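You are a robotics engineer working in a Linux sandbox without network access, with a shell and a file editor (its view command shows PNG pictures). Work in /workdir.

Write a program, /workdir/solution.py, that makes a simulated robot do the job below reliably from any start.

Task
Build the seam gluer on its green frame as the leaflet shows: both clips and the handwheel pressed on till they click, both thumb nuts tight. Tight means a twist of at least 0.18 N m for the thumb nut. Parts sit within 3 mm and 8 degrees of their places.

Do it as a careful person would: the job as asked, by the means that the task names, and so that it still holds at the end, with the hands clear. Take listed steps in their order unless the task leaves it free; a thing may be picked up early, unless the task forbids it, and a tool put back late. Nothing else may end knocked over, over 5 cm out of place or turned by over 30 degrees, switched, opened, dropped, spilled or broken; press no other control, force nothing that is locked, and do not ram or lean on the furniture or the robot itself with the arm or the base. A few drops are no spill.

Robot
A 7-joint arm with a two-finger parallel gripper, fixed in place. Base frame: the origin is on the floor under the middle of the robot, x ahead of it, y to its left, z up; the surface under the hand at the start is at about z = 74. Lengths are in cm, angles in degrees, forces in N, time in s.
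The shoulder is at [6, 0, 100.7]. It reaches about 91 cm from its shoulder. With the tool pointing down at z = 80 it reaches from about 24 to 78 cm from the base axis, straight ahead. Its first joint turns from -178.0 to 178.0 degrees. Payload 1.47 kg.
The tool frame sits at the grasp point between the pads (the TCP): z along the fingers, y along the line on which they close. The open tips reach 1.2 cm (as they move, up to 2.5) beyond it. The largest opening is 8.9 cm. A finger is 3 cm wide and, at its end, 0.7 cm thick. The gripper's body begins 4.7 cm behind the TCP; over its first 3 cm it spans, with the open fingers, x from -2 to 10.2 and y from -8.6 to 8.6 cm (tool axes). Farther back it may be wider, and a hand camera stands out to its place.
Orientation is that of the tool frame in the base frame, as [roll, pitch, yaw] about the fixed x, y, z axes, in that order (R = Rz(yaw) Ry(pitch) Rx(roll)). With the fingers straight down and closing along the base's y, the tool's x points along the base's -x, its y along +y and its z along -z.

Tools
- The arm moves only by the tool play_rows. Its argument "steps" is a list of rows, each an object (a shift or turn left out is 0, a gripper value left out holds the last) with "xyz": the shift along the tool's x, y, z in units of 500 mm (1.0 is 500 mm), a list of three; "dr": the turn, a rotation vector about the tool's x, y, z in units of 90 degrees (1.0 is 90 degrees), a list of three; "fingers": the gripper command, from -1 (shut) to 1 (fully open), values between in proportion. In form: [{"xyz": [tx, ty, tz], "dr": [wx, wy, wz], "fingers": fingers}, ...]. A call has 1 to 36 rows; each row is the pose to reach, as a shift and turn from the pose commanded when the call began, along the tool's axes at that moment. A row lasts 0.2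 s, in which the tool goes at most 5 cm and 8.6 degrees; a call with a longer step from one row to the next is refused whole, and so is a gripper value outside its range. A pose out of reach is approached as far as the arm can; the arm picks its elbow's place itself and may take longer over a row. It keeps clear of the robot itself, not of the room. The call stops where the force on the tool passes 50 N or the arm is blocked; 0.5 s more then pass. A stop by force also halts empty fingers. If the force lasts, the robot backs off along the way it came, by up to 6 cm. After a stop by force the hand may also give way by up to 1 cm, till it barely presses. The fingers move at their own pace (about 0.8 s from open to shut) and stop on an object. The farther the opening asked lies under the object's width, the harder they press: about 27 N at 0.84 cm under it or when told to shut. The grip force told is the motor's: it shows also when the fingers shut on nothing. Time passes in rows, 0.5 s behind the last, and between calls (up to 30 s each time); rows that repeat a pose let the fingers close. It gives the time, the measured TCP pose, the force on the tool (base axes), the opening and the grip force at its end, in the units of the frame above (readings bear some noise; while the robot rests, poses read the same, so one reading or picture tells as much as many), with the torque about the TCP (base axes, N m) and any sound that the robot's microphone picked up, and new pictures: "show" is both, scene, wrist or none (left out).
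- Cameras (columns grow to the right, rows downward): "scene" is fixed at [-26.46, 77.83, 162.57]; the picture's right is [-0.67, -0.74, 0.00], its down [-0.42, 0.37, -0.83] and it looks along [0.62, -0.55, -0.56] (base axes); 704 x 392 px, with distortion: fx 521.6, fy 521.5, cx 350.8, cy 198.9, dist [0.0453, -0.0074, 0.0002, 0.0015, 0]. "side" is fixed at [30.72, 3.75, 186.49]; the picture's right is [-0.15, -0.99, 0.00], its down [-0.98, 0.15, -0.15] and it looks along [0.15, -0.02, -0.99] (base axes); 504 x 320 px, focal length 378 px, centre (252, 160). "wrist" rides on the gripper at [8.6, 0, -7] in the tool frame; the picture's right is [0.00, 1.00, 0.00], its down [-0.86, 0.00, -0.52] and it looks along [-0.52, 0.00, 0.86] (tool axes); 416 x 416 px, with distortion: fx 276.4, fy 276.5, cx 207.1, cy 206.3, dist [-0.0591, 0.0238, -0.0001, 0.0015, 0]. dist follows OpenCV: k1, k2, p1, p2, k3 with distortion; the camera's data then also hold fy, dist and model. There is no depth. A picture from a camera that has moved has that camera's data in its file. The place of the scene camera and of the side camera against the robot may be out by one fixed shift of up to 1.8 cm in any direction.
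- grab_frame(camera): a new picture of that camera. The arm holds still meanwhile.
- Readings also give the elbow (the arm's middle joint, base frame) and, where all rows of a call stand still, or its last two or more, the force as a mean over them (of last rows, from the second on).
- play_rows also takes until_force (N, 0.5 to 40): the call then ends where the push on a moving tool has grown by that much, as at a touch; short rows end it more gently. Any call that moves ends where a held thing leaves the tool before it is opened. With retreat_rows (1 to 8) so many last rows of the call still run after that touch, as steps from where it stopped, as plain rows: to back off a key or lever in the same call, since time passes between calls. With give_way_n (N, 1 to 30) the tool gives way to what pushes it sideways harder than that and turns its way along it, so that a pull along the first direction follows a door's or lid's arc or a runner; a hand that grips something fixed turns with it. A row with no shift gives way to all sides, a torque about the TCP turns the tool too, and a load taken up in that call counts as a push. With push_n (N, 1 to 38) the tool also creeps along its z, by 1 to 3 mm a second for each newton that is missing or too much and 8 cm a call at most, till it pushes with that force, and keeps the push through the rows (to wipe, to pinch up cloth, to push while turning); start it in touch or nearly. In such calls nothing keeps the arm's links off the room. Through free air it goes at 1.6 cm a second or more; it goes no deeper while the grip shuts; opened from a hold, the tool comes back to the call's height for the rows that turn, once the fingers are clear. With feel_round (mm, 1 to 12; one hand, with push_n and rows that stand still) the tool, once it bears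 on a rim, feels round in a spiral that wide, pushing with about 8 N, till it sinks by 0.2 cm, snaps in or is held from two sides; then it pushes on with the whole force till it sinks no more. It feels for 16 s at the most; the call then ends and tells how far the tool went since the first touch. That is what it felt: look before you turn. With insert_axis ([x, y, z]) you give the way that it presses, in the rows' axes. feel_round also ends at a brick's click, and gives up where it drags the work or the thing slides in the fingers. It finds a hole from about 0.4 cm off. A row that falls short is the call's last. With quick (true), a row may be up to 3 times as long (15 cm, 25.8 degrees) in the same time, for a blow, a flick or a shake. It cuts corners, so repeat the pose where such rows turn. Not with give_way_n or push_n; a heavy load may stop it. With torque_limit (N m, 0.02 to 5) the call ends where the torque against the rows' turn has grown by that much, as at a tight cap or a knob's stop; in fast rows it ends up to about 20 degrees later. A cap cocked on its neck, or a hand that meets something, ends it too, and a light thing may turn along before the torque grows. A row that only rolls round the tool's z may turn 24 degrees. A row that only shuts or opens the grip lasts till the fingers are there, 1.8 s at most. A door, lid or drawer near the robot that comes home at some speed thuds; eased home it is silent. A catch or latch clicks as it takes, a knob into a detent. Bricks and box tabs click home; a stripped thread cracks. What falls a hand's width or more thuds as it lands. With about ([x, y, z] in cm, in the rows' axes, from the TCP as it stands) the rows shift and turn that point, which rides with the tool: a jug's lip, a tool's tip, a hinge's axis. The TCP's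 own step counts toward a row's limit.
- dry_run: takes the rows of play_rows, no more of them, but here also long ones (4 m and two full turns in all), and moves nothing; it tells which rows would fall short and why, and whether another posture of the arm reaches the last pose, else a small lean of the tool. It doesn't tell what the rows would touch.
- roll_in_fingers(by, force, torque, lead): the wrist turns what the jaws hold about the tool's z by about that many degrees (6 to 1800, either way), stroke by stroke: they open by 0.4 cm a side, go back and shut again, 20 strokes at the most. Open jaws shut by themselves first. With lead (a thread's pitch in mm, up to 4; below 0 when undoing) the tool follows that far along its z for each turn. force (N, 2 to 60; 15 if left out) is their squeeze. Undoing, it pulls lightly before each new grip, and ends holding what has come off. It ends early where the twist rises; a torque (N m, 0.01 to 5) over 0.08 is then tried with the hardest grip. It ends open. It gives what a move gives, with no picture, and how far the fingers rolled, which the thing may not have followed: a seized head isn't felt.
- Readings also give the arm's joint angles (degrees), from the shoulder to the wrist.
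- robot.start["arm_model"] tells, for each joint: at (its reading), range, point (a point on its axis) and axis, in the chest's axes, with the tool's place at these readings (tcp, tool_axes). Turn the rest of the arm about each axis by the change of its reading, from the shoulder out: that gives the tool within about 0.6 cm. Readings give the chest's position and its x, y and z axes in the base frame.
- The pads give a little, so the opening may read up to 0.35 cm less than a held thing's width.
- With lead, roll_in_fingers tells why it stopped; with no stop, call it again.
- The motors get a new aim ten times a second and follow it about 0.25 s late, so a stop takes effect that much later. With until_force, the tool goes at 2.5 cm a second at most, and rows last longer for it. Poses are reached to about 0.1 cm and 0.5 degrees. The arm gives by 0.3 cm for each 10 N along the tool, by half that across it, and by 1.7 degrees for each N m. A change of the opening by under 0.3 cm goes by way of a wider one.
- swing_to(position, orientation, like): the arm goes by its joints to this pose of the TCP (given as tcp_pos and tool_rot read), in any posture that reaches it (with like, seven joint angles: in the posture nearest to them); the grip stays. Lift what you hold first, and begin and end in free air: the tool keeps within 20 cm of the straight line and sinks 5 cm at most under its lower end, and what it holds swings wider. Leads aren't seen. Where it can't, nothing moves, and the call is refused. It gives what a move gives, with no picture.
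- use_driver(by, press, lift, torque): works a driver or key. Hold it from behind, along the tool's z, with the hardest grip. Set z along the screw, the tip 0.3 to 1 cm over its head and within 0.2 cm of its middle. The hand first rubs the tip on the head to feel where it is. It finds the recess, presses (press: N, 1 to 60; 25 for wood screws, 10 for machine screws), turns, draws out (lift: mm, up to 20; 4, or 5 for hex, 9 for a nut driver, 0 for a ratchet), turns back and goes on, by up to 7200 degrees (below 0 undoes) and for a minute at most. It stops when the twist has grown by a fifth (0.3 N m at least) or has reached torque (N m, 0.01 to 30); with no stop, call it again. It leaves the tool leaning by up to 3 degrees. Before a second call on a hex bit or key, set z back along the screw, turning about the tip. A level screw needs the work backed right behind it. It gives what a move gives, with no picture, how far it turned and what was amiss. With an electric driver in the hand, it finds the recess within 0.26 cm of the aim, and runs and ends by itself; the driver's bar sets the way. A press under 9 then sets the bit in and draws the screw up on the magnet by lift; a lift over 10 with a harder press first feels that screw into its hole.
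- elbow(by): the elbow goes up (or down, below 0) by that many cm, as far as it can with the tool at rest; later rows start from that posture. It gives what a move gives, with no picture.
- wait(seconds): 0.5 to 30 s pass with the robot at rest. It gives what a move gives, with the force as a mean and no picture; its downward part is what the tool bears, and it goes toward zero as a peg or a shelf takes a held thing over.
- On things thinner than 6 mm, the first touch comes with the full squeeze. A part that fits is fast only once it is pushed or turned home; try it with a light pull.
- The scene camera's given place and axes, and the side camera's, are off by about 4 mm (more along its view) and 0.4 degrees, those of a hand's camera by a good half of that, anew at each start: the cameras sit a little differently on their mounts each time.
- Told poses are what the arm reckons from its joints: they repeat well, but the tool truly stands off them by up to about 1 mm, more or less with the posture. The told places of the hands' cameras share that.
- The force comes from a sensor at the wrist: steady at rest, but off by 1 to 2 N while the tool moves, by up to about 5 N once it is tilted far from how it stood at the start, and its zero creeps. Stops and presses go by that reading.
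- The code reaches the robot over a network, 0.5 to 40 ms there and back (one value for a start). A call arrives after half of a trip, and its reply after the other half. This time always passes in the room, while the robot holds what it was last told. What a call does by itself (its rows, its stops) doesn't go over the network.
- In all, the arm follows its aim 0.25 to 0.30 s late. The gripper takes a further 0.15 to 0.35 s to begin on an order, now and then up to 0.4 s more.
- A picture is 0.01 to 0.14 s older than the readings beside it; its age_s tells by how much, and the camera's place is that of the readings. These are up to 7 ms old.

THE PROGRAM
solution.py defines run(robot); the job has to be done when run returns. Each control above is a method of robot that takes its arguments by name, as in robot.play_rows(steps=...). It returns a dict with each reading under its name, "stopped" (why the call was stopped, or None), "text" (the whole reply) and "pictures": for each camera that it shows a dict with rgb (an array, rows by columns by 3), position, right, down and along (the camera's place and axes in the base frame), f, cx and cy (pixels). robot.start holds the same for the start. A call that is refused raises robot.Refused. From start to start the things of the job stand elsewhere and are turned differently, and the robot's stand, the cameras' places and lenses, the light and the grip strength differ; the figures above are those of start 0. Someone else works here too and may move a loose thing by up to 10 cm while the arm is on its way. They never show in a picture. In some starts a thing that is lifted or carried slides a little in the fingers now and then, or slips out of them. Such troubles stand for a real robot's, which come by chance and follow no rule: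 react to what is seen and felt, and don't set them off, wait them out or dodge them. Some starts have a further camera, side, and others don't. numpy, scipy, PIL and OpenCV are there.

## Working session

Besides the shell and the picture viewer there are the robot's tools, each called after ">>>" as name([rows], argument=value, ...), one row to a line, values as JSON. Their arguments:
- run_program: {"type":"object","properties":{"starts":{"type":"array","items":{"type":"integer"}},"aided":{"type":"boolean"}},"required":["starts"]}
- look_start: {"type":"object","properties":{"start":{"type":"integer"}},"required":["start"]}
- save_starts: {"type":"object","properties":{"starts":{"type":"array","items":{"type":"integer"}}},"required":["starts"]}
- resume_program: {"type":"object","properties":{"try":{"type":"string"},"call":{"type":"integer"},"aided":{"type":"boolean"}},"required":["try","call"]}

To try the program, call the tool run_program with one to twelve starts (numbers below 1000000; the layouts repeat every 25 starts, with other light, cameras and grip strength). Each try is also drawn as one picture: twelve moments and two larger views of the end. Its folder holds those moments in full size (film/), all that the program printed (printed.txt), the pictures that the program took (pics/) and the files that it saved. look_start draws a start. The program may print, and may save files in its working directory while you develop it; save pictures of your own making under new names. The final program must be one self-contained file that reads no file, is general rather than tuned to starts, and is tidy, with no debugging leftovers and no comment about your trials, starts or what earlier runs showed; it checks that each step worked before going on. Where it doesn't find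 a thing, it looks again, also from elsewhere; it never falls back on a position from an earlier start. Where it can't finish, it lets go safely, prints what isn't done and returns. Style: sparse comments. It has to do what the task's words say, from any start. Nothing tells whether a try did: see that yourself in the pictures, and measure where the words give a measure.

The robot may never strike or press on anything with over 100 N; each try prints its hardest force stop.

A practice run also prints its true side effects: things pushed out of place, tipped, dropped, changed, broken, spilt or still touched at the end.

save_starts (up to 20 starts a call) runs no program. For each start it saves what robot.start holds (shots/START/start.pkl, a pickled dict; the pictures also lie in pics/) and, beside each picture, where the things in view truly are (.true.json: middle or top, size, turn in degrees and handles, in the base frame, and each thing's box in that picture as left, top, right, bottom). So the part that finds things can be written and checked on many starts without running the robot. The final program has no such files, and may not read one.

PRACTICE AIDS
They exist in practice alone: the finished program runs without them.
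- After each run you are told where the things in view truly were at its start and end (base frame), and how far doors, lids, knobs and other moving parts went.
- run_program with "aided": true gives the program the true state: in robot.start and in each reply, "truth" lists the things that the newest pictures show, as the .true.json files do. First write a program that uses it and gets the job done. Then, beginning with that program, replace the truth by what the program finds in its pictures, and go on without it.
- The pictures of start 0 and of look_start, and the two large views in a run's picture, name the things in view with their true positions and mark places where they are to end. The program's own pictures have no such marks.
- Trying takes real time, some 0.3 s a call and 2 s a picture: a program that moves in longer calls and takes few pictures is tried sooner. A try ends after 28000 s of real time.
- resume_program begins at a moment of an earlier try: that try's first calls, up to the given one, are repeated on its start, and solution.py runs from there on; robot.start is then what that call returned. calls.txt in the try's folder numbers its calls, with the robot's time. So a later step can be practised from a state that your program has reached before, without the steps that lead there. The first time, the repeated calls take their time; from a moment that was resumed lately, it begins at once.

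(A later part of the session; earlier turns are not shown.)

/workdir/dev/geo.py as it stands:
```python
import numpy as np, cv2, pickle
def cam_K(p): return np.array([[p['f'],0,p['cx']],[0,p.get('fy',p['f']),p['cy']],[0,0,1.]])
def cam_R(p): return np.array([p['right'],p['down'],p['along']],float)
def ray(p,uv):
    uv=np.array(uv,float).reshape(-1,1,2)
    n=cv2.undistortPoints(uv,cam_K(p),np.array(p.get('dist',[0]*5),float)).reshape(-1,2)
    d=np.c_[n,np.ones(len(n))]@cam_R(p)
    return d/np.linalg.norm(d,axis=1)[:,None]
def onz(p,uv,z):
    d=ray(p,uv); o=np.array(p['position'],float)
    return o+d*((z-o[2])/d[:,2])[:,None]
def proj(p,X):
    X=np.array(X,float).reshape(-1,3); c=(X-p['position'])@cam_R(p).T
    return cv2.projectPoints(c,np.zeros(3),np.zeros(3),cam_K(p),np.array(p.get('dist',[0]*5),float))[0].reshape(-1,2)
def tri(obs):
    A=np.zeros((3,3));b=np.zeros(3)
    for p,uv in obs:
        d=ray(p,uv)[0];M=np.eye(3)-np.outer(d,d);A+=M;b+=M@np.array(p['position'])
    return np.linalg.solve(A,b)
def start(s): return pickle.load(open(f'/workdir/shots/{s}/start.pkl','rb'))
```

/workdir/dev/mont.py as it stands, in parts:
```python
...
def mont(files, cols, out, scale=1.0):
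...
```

```bash
cd /workdir; grep -vE "^(chest|elbow|joints allow|ft_torque|grip_force|tool_rot|joint angles|gripper_w)" runs/005_start2/printed.txt | cut -c1-220 | head -60
```

```text
pan_270_0 [61.75, 20.49, 86.88] [14.7, 29.4, 6.6, 93.7, -3.6, 57.2, -67.7]
pan_225_0 [63.31, 19.81, 86.75] [18.1, 31.6, 1.1, 90.2, -0.5, 58.1, -25.7]
pan_180_0 [63.99, 18.25, 86.96] [21.0, 31.8, -4.6, 89.6, 3.1, 58.6, 15.7]
pan_135_0 [63.43, 16.6, 86.86] [24.5, 30.3, -10.5, 92.6, 6.7, 57.7, 57.1]
pan_90_-20 [61.71, 19.81, 87.03] [40.4, 36.7, -19.2, 84.3, -7.3, 68.8, 117.0]
feed_90_0 [51.57, 38.22, 85.13] [49.9, 31.1, -12.2, 94.7, 8.1, 55.0, 125.1]
feed_135_0 [52.43, 38.5, 85.13] [43.8, 32.3, -5.3, 92.1, 3.8, 55.7, 82.4]
feed_180_0 [52.76, 39.41, 85.12] [38.6, 33.8, 1.8, 89.5, -0.9, 56.6, 40.7]
feed_225_0 [52.47, 40.31, 85.03] [33.9, 34.9, 8.9, 88.4, -5.8, 57.1, -0.6]
feed_270_-20 [51.55, 37.59, 85.13] [16.0, 25.3, 21.2, 110.0, 13.3, 35.6, -65.9]
yellow_270_0 [63.75, 40.32, 85.32] [29.8, 58.9, 11.7, 46.7, -10.2, 75.0, -51.4]
yellow_225_0 [64.56, 39.97, 85.11] [32.3, 61.3, 5.2, 42.2, -4.6, 76.7, -9.2]
STOP time_s: 59.0
tcp_pos: [64.54, 39.89, 90.93]
contact_force: [0.3, 0.3, -0.2]
out of reach, approached as far as the arm can: row 2 (row 2: the arm is stretched; short by 1.2 cm and 0.0 degrees)
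yellow_180_0 [64.89, 39.0, 85.17] [34.4, 59.6, -2.2, 45.1, 1.9, 75.3, 33.0]
yellow_90_0 [63.59, 37.74, 85.11] [40.4, 53.3, -13.7, 57.4, 11.9, 70.6, 118.3]
STOP time_s: 72.6
tcp_pos: [61.84, 39.81, 89.97]
contact_force: [0.3, 0.3, -0.1]
out of reach, approached as far as the arm can: row 2 (row 2: the arm is stretched; short by 2.2 cm and 5.0 degrees)
yellow_90_-20 [61.84, 39.81, 89.97] [40.6, 69.1, -15.2, 19.6, 7.0, 96.9, 125.1]
STOP time_s: 73.5
tcp_pos: [61.69, 39.69, 90.93]
contact_force: [0.2, -0.3, -0.1]
out of reach, approached as far as the arm can: row 1 (row 1: the arm is stretched; short by 1.1 cm and 0.0 degrees)
guide_90_0 [70.81, 25.86, 82.21] [26.3, 57.3, -8.9, 54.6, 7.8, 68.6, 108.5]
guide_135_0 [70.93, 25.94, 82.29] [23.0, 57.9, -2.5, 52.8, 2.2, 69.5, 65.9]
guide_180_0 [71.05, 26.05, 82.24] [20.1, 58.2, 3.7, 52.5, -3.6, 69.3, 23.3]
guide_225_0 [70.95, 26.24, 82.16] [17.3, 58.6, 9.8, 52.2, -8.9, 69.8, -19.5]
guide_270_0 [70.84, 26.31, 82.26] [14.5, 58.6, 15.6, 53.1, -14.4, 69.8, -62.0]
nut_270_0 [67.71, 4.8, 87.47] [-7.1, 34.7, 15.2, 85.4, -9.9, 61.3, -79.7]
nut_180_0 [70.98, 1.44, 87.26] [0.6, 40.7, 1.0, 74.4, -0.6, 64.9, 1.4]
rack_180_0 [60.86, -25.24, 91.79] [-20.8, 28.5, -5.0, 86.7, 2.7, 65.2, -26.3]
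rack_135_0 [59.64, -28.32, 91.92] [-18.6, 29.3, -12.0, 85.8, 6.5, 65.6, 13.2]
rack_90_0 [56.51, -29.57, 91.96] [-14.4, 25.7, -19.4, 92.1, 9.2, 63.9, 53.8]
rack_45_0 [53.37, -28.33, 91.82] [-7.6, 20.0, -26.6, 101.6, 10.2, 60.9, 97.1]
rack_90_25 [56.46, -35.26, 88.68] [-34.7, 50.9, -14.7, 55.6, 28.4, 93.6, 41.0]
rack_180_0 [60.84, -25.24, 91.89] [-20.6, 28.4, -5.3, 86.5, 2.7, 65.3, -26.4]
rack_225_0 [59.64, -22.19, 91.93] [-23.5, 23.5, 1.3, 93.9, -0.6, 62.7, -66.9]
rack_270_0 [56.56, -20.87, 91.87] [-28.7, 17.1, 7.0, 103.4, -2.4, 59.6, -110.7]
rack_270_-20 [56.55, -26.02, 92.67] [-39.3, 30.0, 7.2, 83.0, 13.4, 78.5, -126.8]
rod_180_0 [64.63, -24.12, 86.67] [-17.3, 37.7, -7.1, 80.7, 5.1, 62.0, -25.5]
red_180_0 [58.09, -25.24, 86.68] [-19.0, 26.7, -8.2, 98.3, 4.7, 55.4, -29.1]
steel_180_0 [51.18, -26.37, 87.72] [-20.8, 15.9, -10.2, 112.5, 3.9, 51.9, -33.2]
STOP time_s: 160.5
tcp_pos: [66.06, -35.85, 93.81]
contact_force: [0.0, 0.2, 0.2]
out of reach, approached as far as the arm can: row 5 (row 5: the arm is stretched; short by 1.6 cm and 0.0 degrees)
wheel_180_-15 [69.56, -36.59, 87.21] [-31.2, 50.3, -1.2, 62.0, 10.2, 55.4, -36.8]
STOP time_s: 165.9
tcp_pos: [68.35, -36.45, 93.04]
contact_force: [-0.4, 0.2, 1.1]
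out of reach, approached as far as the arm can: row 7 (row 7: the arm is stretched; short by 0.2 cm and 4.0 degrees)
STOP time_s: 166.8
tcp_pos: [68.54, -35.93, 91.83]
contact_force: [0.1, -0.1, 0.3]
out of reach, approached as far as the arm can: row 2 (row 2: the arm is stretched; short by 0.9 cm and 6.0 degrees)
wheel_270_0 [68.54, -35.93, 91.83] [-32.8, 64.6, 5.3, 26.0, 0.1, 86.0, -87.4]
```

```bash
cd /workdir/dev; grep -E "^(wheel|touch|[-0-9]|\[)" ../runs/005_start2/printed.txt | cut -c1-100; python3 -c "
from geo import *; from mont import mont
S=pickle.load(open('../runs/005_start2/shots.pkl','rb'))
I={s['name']:cv2.rotate(s['rgb'][:,:,::-1].copy(),cv2.ROTATE_180) for s in S}
g=lambda i,e=0.7:(255*(i/255.)**e).astype(np.uint8)
mont([g(I[k][90:330,70:346],0.9) for k in ('pan_270_0','pan_225_0','pan_90_-20','feed_135_0','feed_180_0','yellow_180_0','yellow_270_0','guide_135_0','nut_180_0')],3,'../out/m.png',2.2)
mont([g(I[k][90:330,40:376],0.8) for k in ('rod_180_0','red_180_0','steel_180_0','rack_90_25','rack_45_0','rack_225_0')],2,'../out/m2.png',2.4)
mont([g(I[k][128:288,128:288],0.55) for k in I if k.startswith('wheel')],4,'../out/m3.png',2.8)
"
```

```text
wheel_180_-15 [69.56, -36.59, 87.21] [-31.2, 50.3, -1.2, 62.0, 10.2, 55.4, -36.8]
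wheel_270_0 [68.54, -35.93, 91.83] [-32.8, 64.6, 5.3, 26.0, 0.1, 86.0, -87.4]
wheel_290_25 [68.51, -31.07, 85.47] [-22.8, 40.6, 0.7, 83.7, -28.1, 42.1, -113.4]
wheel_180_-15 [69.61, -36.55, 87.32] [-28.8, 50.3, -5.4, 62.0, 14.5, 55.7, -38.5]
wheel_90_-5 [67.95, -36.57, 92.75] [-26.6, 66.4, -18.9, 22.0, 16.7, 89.0, 40.3]
wheel_50_5 [67.59, -36.6, 92.4] [-28.5, 69.2, -14.5, 16.7, 13.1, 91.7, 55.6]
wheel_20_10 [67.22, -37.83, 86.68] [-25.8, 56.0, -17.4, 52.3, 24.4, 69.0, 116.7]
1 8.88 0.1 194.2
0.6 7.1 0.0 196.5
0.3 5.81 0.1 198.9
0 4.49 0.1 201.6
-0.3 3.07 0.1 203.9
-0.6 1.82 0.0 206.3
-1 0.0 22.8 208.6
-1 0.0 22.4 216.0
touch [38.01, 8.04, 76.43] [-0.5, 0.1, 1.6] stopped in row 10: the force on the tool changed by as m
[38.03, 8.04, 76.43] [0.0, 0.0, 0.6]
-0.5 2.21 0.0 224.5
touch [37.98, 8.05, 76.51] [-0.2, 0.1, -0.2] stopped in row 5: the force on the tool changed by as m
[37.98, 8.05, 76.51] [0.1, 0.5, 0.1]
0 4.39 0.0 230.8
touch [38.02, 7.95, 76.36] [0.0, 0.2, 0.7] stopped in row 5: the force on the tool changed by as muc
[38.01, 7.95, 76.36] [0.4, 0.4, 0.6]
0.5 6.67 0.0 237.4
touch [38.11, 8.02, 76.15] [-0.7, 0.0, 6.7] stopped in row 6: the force on the tool changed by as mu
[38.02, 8.06, 75.95] [1.4, -0.3, 2.1]
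1 8.84 0.2 244.3
touch [37.96, 8.01, 75.22] [-0.4, 0.0, 2.0] stopped in row 6: the force on the tool changed by as mu
[37.96, 8.01, 75.22] [0.6, 0.4, 1.1]
```

View /workdir/out/m.png

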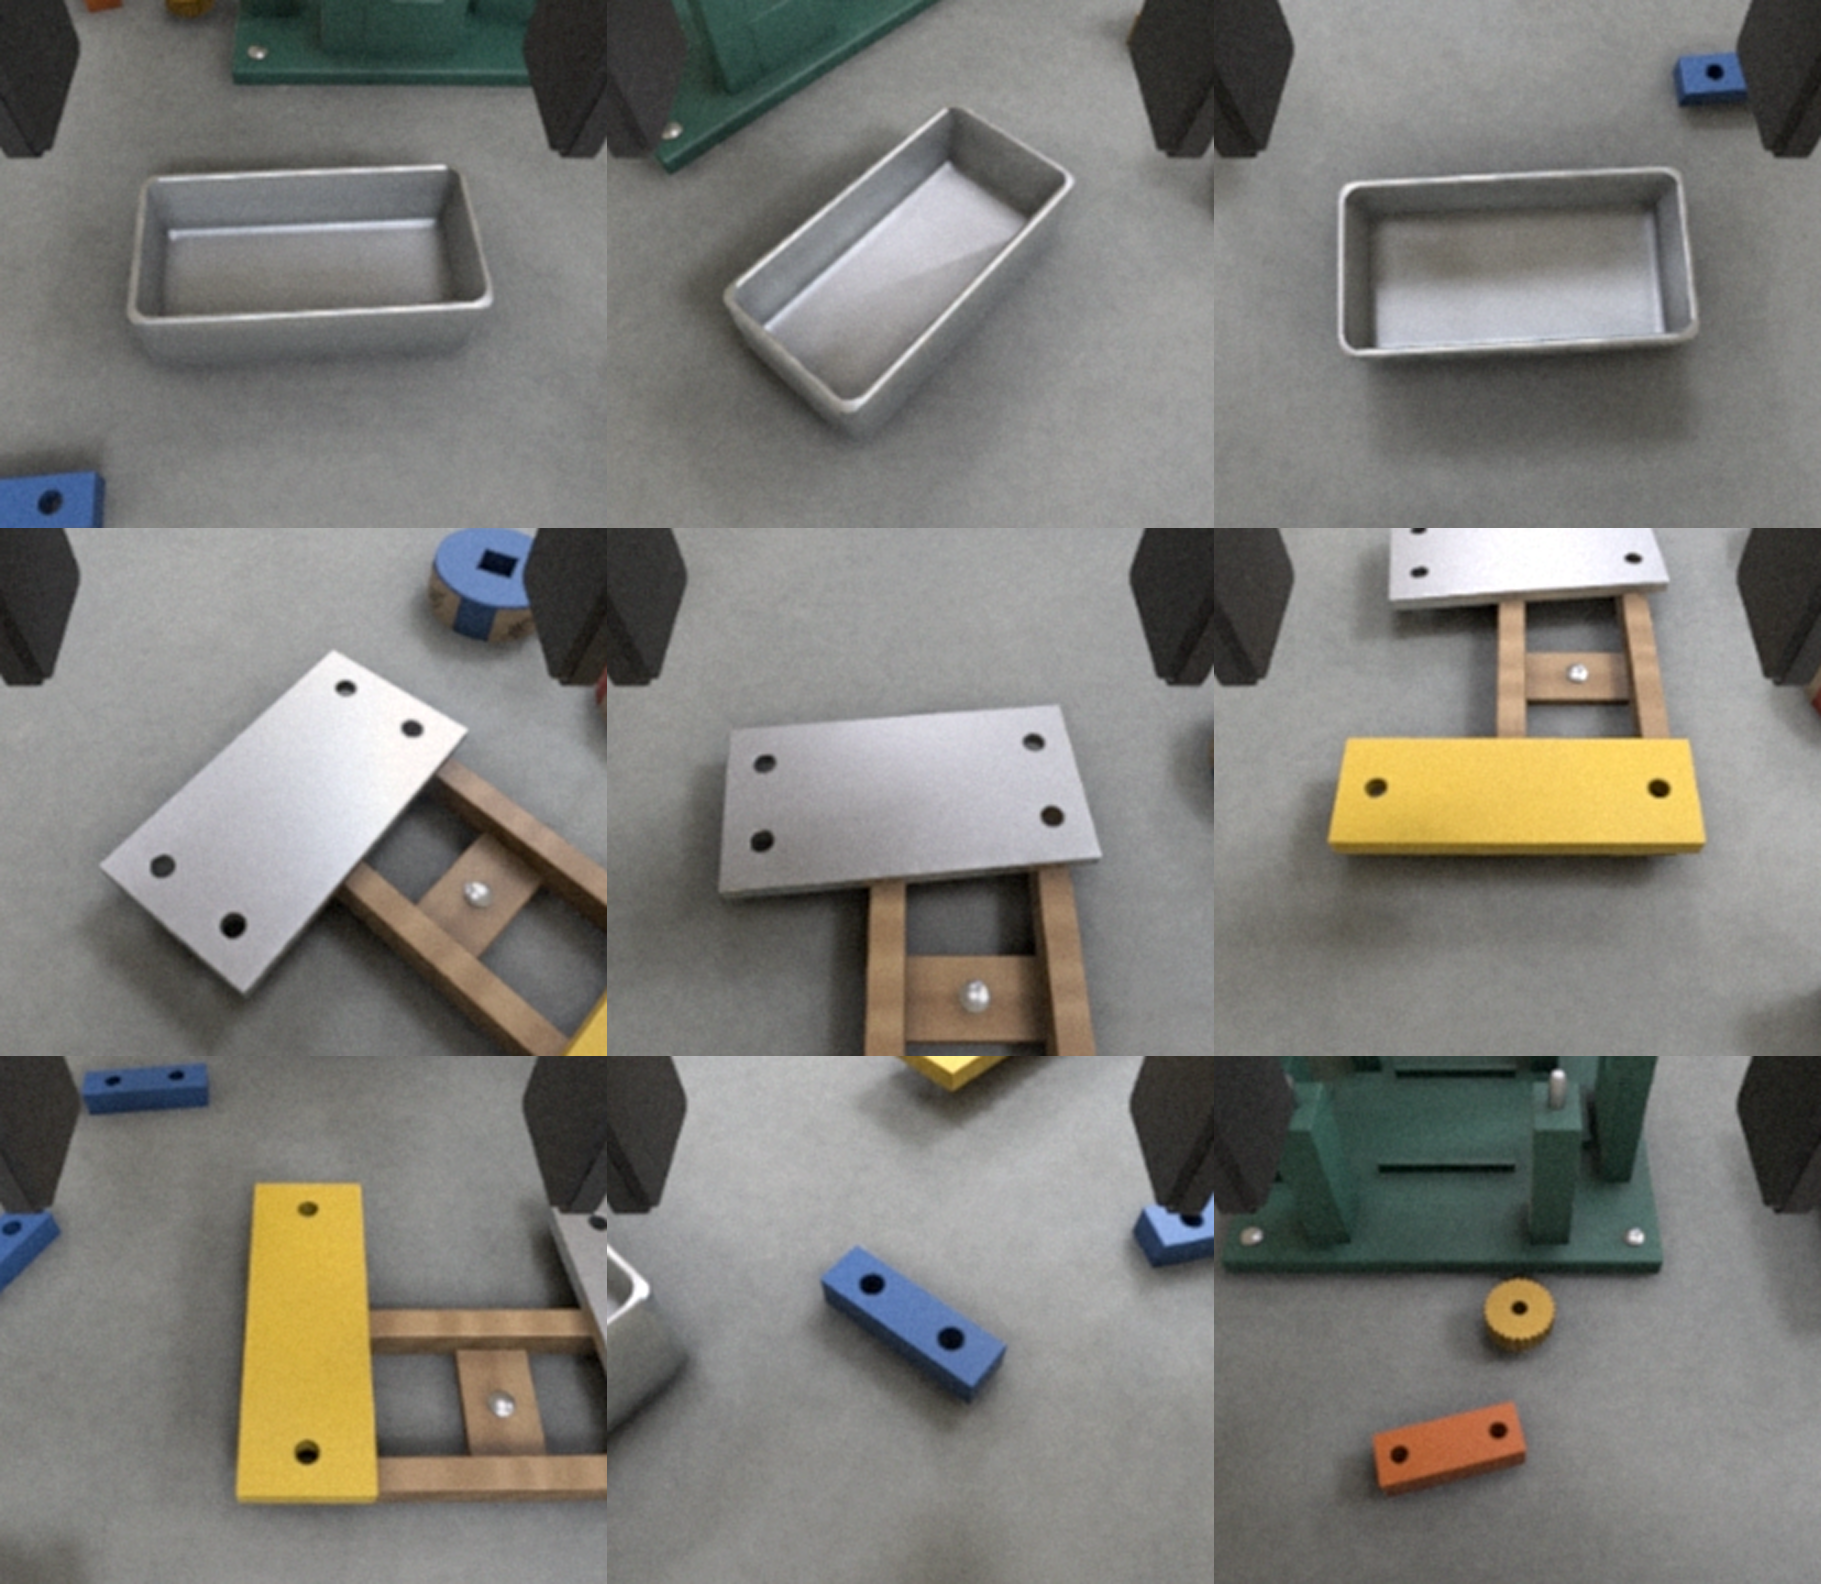

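View /workdir/out/m2.png

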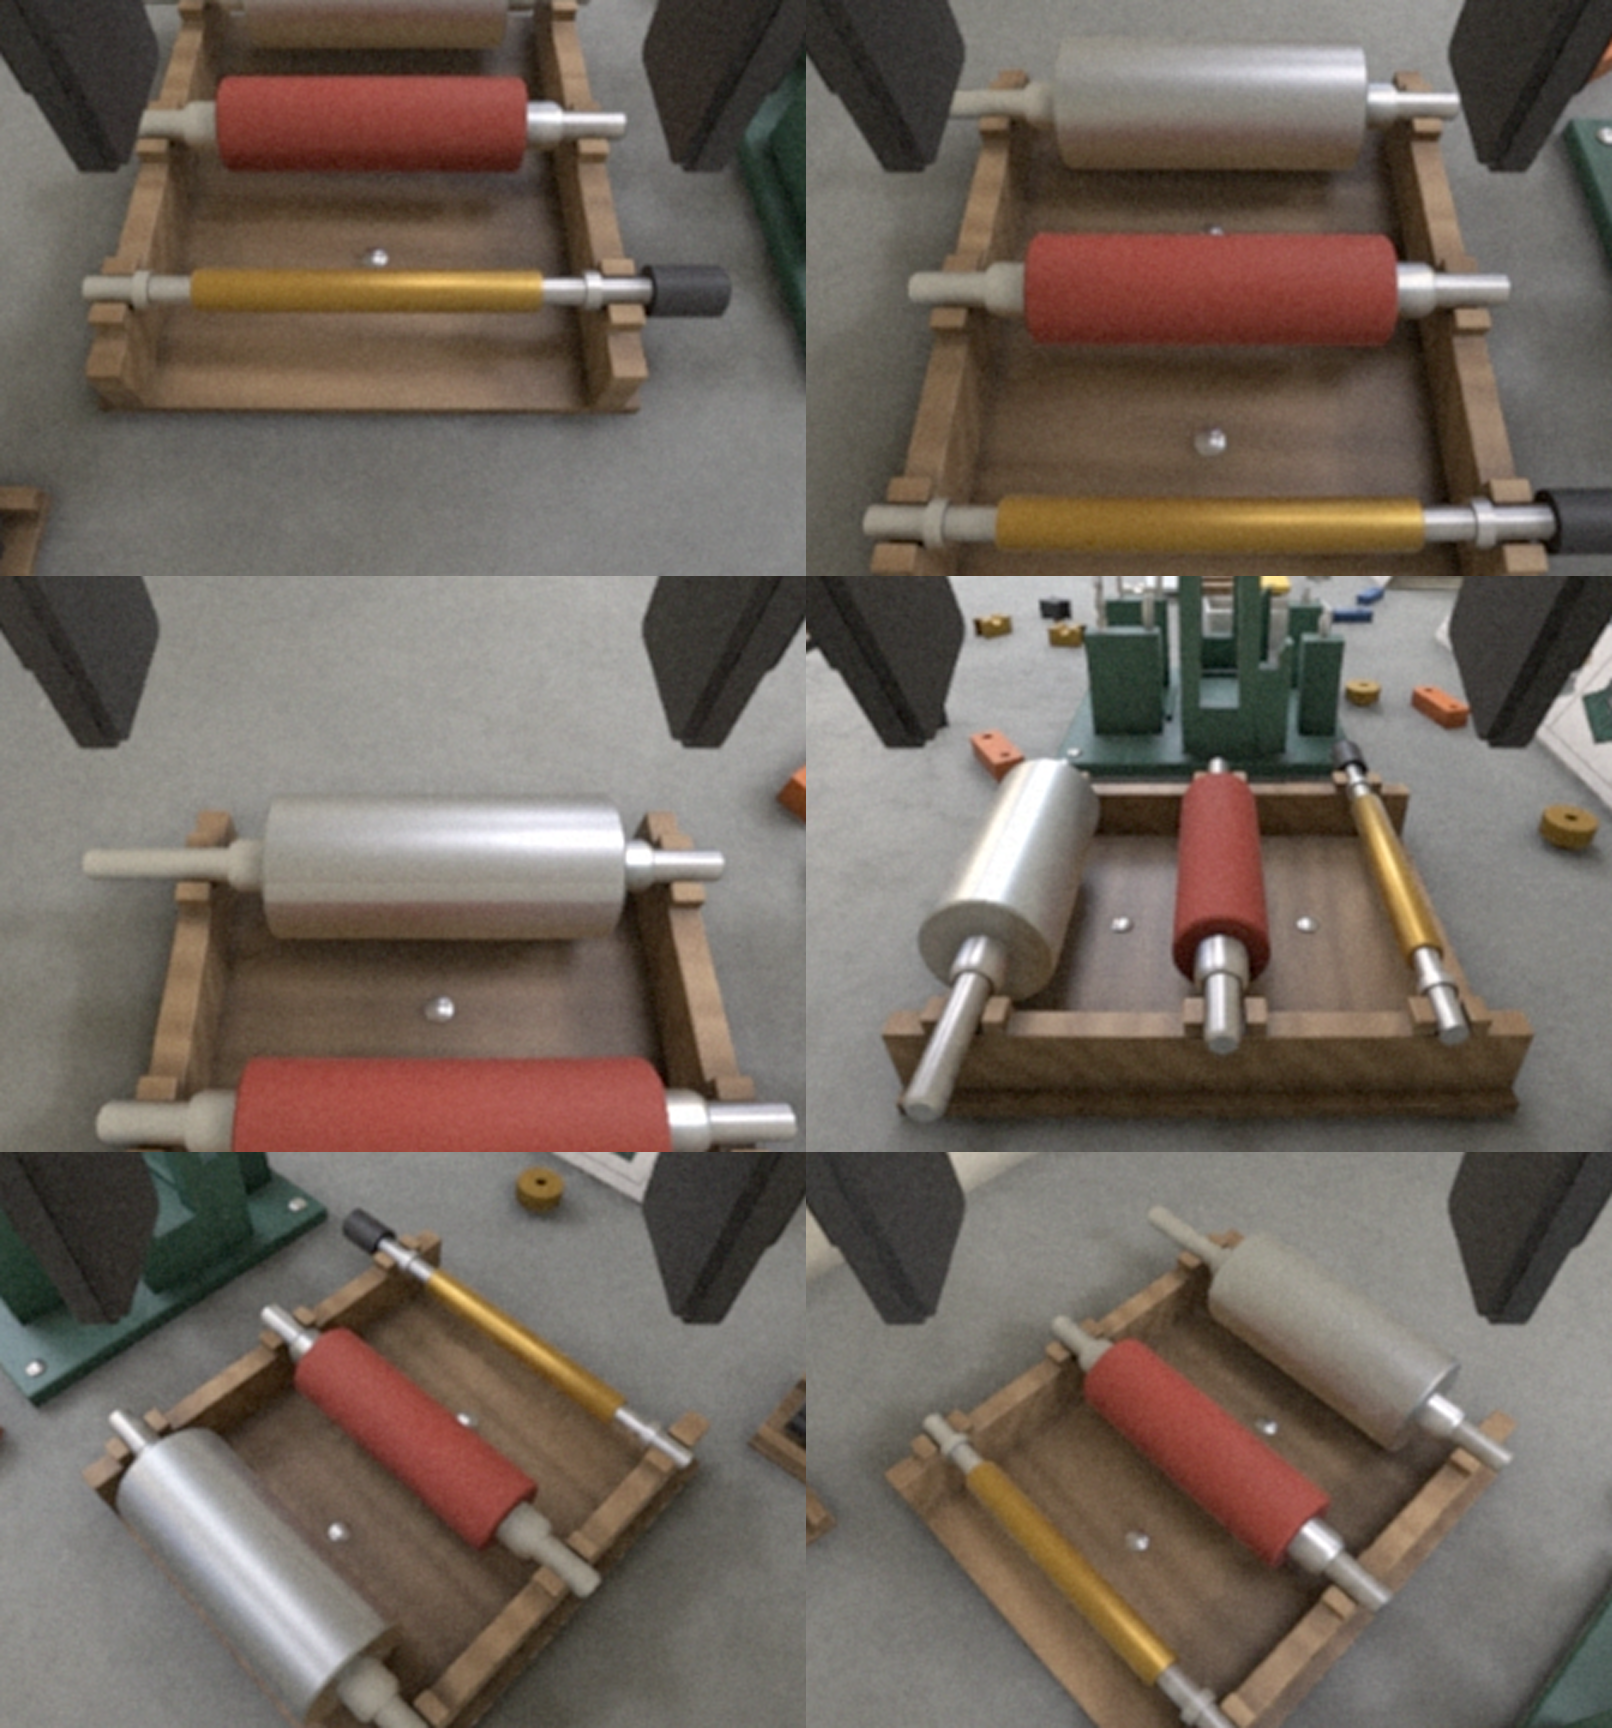

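View /workdir/out/m3.png

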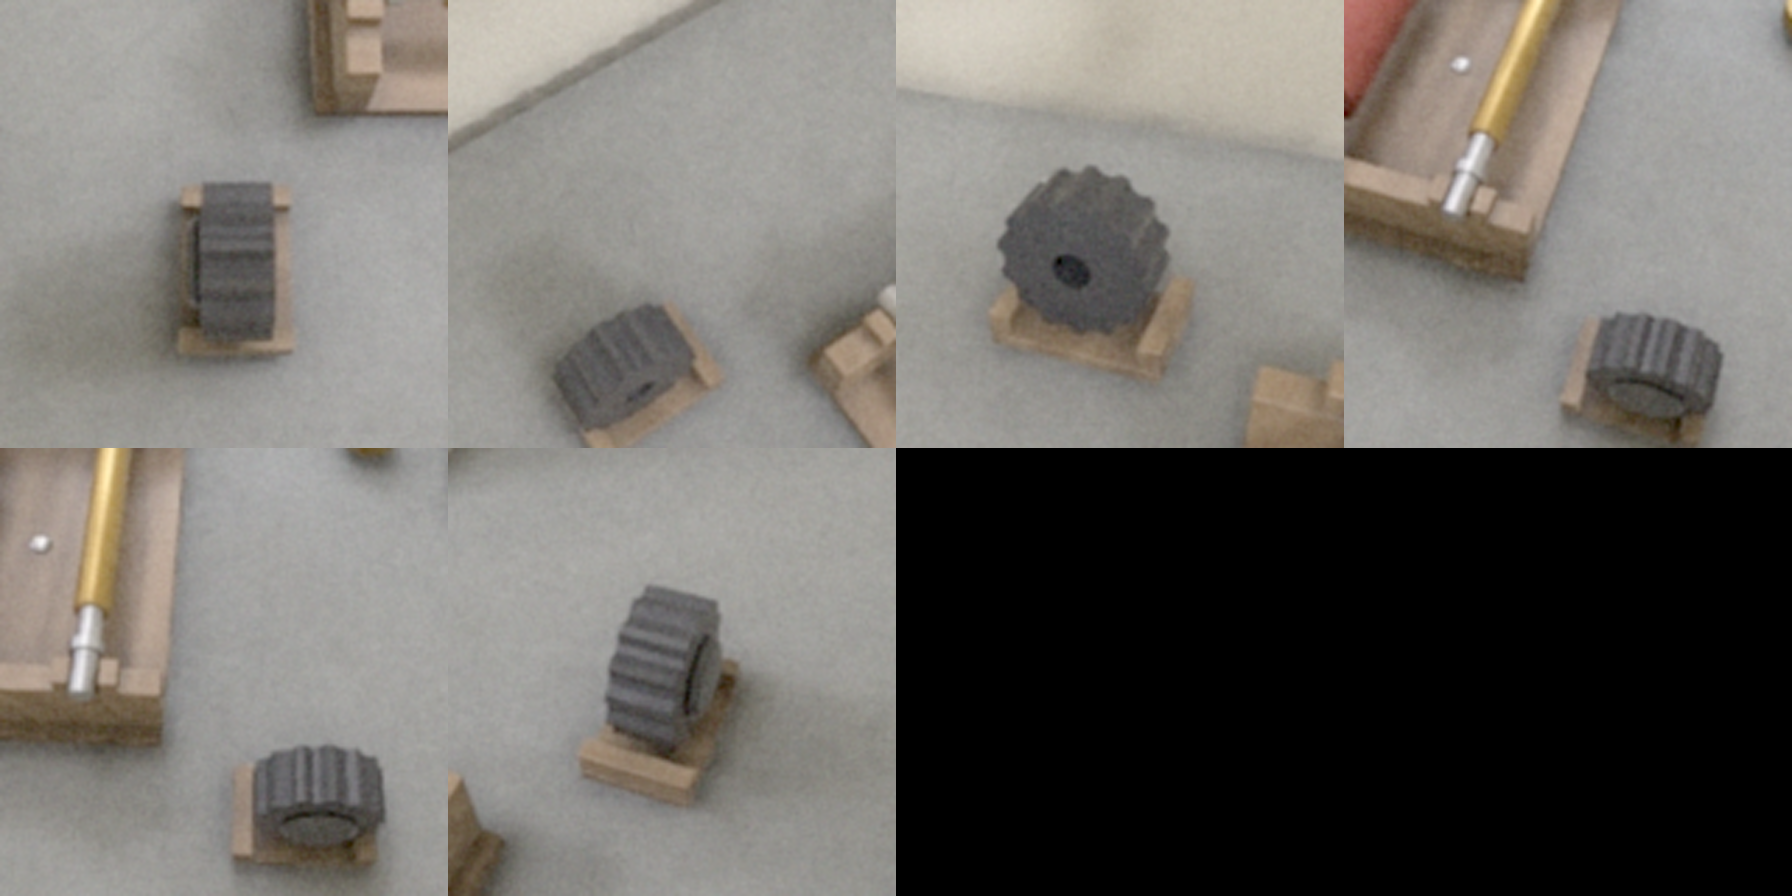

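```bash
cd /workdir/dev; python3 -c "
from geo import *; from mont import mont
S=pickle.load(open('../runs/005_start2/shots.pkl','rb'))
I={s['name']:s['rgb'][:,:,::-1].copy() for s in S}; D={s['name']:s for s in S}
g=lambda i,e=0.7:(255*(i/255.)**e).astype(np.uint8)
L=[g(I[k],0.5) for k in ('finger_1','finger_0','finger_-0.6','finger_-1')]
for k in ('sfinger_-1','sfinger_-0.5','sfinger_1','sg90'):
    u,v=proj(D[k],np.array(D[k]['tcp'])+[0,0,5])[0].astype(int); L.append(cv2.resize(g(I[k][v-52:v+52,u-52:u+52],0.6),(416,416),interpolation=cv2.INTER_CUBIC))
mont(L,4,'../out/m.png',1.1)
"
```

```text
(no output)
```

View /workdir/out/m.png

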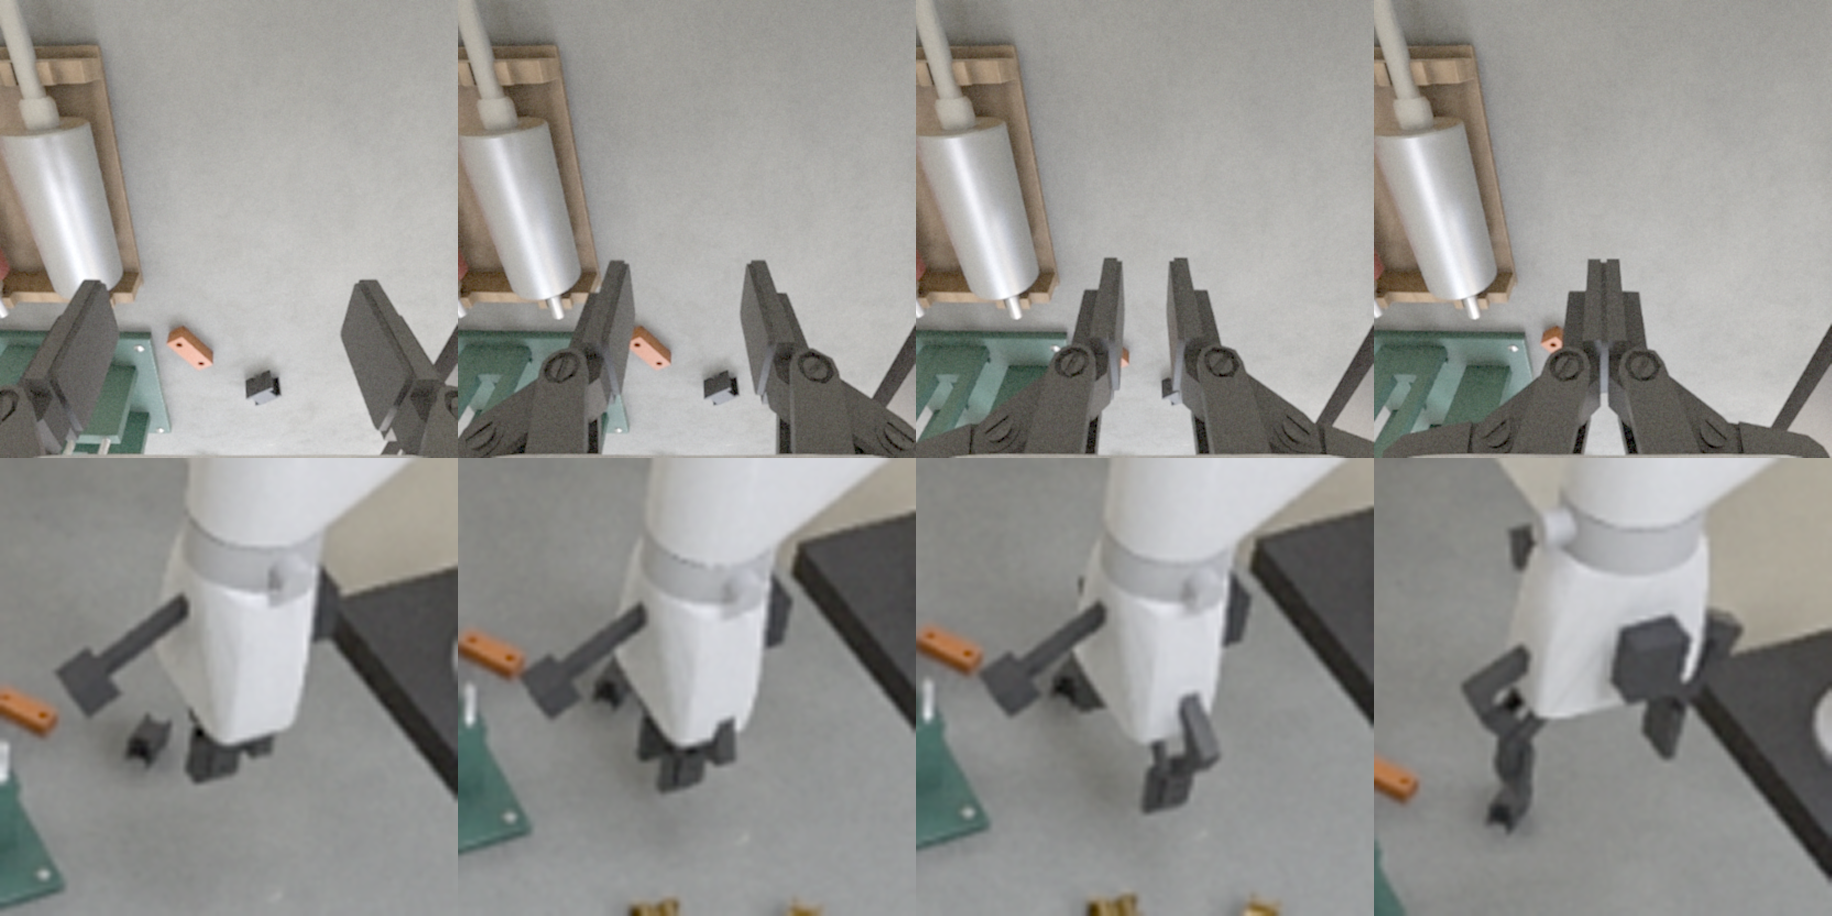

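```bash
cd /workdir/dev; cat > t1.py <<'E'
from geo import *
np.set_printoptions(precision=2,suppress=True)
S={s['name']:s for s in pickle.load(open('../runs/004_start2/shots.pkl','rb'))}
def px(X,Y): 
    X%=948;Y%=930
    return (415-(50+(X+.5)/3-.5),415-(70+(Y+.5)/3-.5))
def T(n,**k): print(n,tri([(S[a.replace('m','-').replace('F_','F_')],px(*v)) for a,v in k.items()]))
T('screw++',F_m90_low=(205,734),F_m90_0=(248,713),F_180_0=(731,1598),F_180_top=(1651,1543),F_225_low=(1463,1753))
T('screw-+',F_m90_low=(826,728),F_m90_0=(758,712),F_180_0=(672,1217),F_180_top=(1650,1101))
T('screw+-',F_90_low=(1686,710),F_90_0=(1641,692),F_180_0=(234,1599),F_180_top=(1207,1544))
T('screw--',F_90_low=(1076,712),F_90_0=(1137,692),F_180_0=(291,1217),F_180_top=(1208,1102))
T('corner++',F_m90_low=(155,772),F_m90_0=(210,750),F_180_0=(767,1635),F_180_top=(1681,1576))
T('corner--',F_90_low=(1023,753),F_90_0=(1102,730),F_180_top=(1177,1071))
T('pin++',F_m90_low=(391,311),F_m90_0=(391,558),F_180_0=(805,1237),F_180_top=(1779,1417),F_90_low=(1463,105))
T('pin-+',F_m90_low=(578,311),F_m90_0=(571,558),F_180_0=(778,1134),F_180_top=(1778,1264))
T('pin+-',F_90_low=(1502,290),F_90_0=(1496,533),F_180_0=(163,1235),F_180_top=(1086,1418))
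T('stud+',F_m90_low=(796,333),F_m90_0=(780,468),F_180_0=(627,1056),F_180_top=(1617,1051),F_90_low=(1195,192))
T('fpin+',F_m90_low=(663,378),F_m90_0=(650,490),F_180_0=(630,1152),F_180_top=(1606,1180),F_90_low=(1286,228))
T('rpin+',F_m90_low=(220,424),F_m90_0=(232,511),F_180_0=(663,1495),F_180_top=(1597,1576),F_90_low=(1603,262))
T('slotb++',F_m90_low=(436,661),F_m90_0=(437,693),F_225_low=(1647,1500))
T('slotb+-',F_90_low=(1462,640),F_90_0=(1456,675))
T('slotb--',F_90_low=(1367,640),F_90_0=(1378,675))
T('notch',F_m90_low=(329,595),F_m90_0=(333,676))
T('notch2',F_m90_low=(380,592),F_m90_0=(386,674))
T('lip',F_m90_low=(290,545),F_180_0=(780,1424),F_180_top=(1721,1486))
T('fpil',F_m90_low=(812,462),F_m90_0=(779,548),F_180_0=(633,1115))
T('fpil2',F_m90_low=(633,466),F_m90_0=(617,548),F_180_0=(642,1210))
T('rpil',F_m90_low=(177,484),F_m90_0=(198,552),F_180_0=(687,1549),F_180_top=(1615,1604))
T('rpil2',F_m90_low=(277,481),F_m90_0=(290,550),F_180_0=(680,1469),F_180_top=(1610,1520))
T('rpil3',F_m90_low=(190,449),F_180_0=(630,1549),F_180_top=(1561,1604))
T('rib1',F_180_0=(562,1318),F_180_top=(1516,1246),F_m90_0=(580,540))
T('rib2',F_180_0=(394,1484),F_180_top=(1340,1440),F_m90_0=(388,405))
T('rib3',F_180_0=(312,1350),F_180_top=(1254,1288),F_m90_0=(530,338))
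E
python3 t1.py
```

```text
screw++ [64.04  6.17 75.09]
screw-+ [48.4   6.11 74.96]
screw+- [64.02 -9.48 75.1 ]
screw-- [48.45 -9.53 75.08]
corner++ [65.14  7.21 74.95]
corner-- [ 47.45 -10.68  75.09]
pin++ [58.68  5.62 86.49]
pin-+ [55.39  5.61 86.47]
pin+- [58.66 -9.12 86.54]
stud+ [50.1   2.62 84.47]
fpin+ [52.92  2.61 83.28]
rpin+ [63.26  2.68 82.14]
slotb++ [58.1   6.54 78.79]
slotb+- [58.09 -9.65 78.  ]
slotb-- [55.91 -9.65 78.  ]
notch [60.61  6.19 79.97]
notch2 [59.39  6.16 80.02]
lip [60.99  6.23 81.46]
fpil [49.32  3.36 81.37]
fpil2 [53.51  3.27 81.25]
rpil [64.35  3.4  80.99]
rpil2 [62.02  3.33 80.93]
rpil3 [64.34  1.98 80.88]
rib1 [53.88  1.09 76.11]
rib2 [60.39 -4.69 75.6 ]
rib3 [55.13 -7.86 75.4 ]
```

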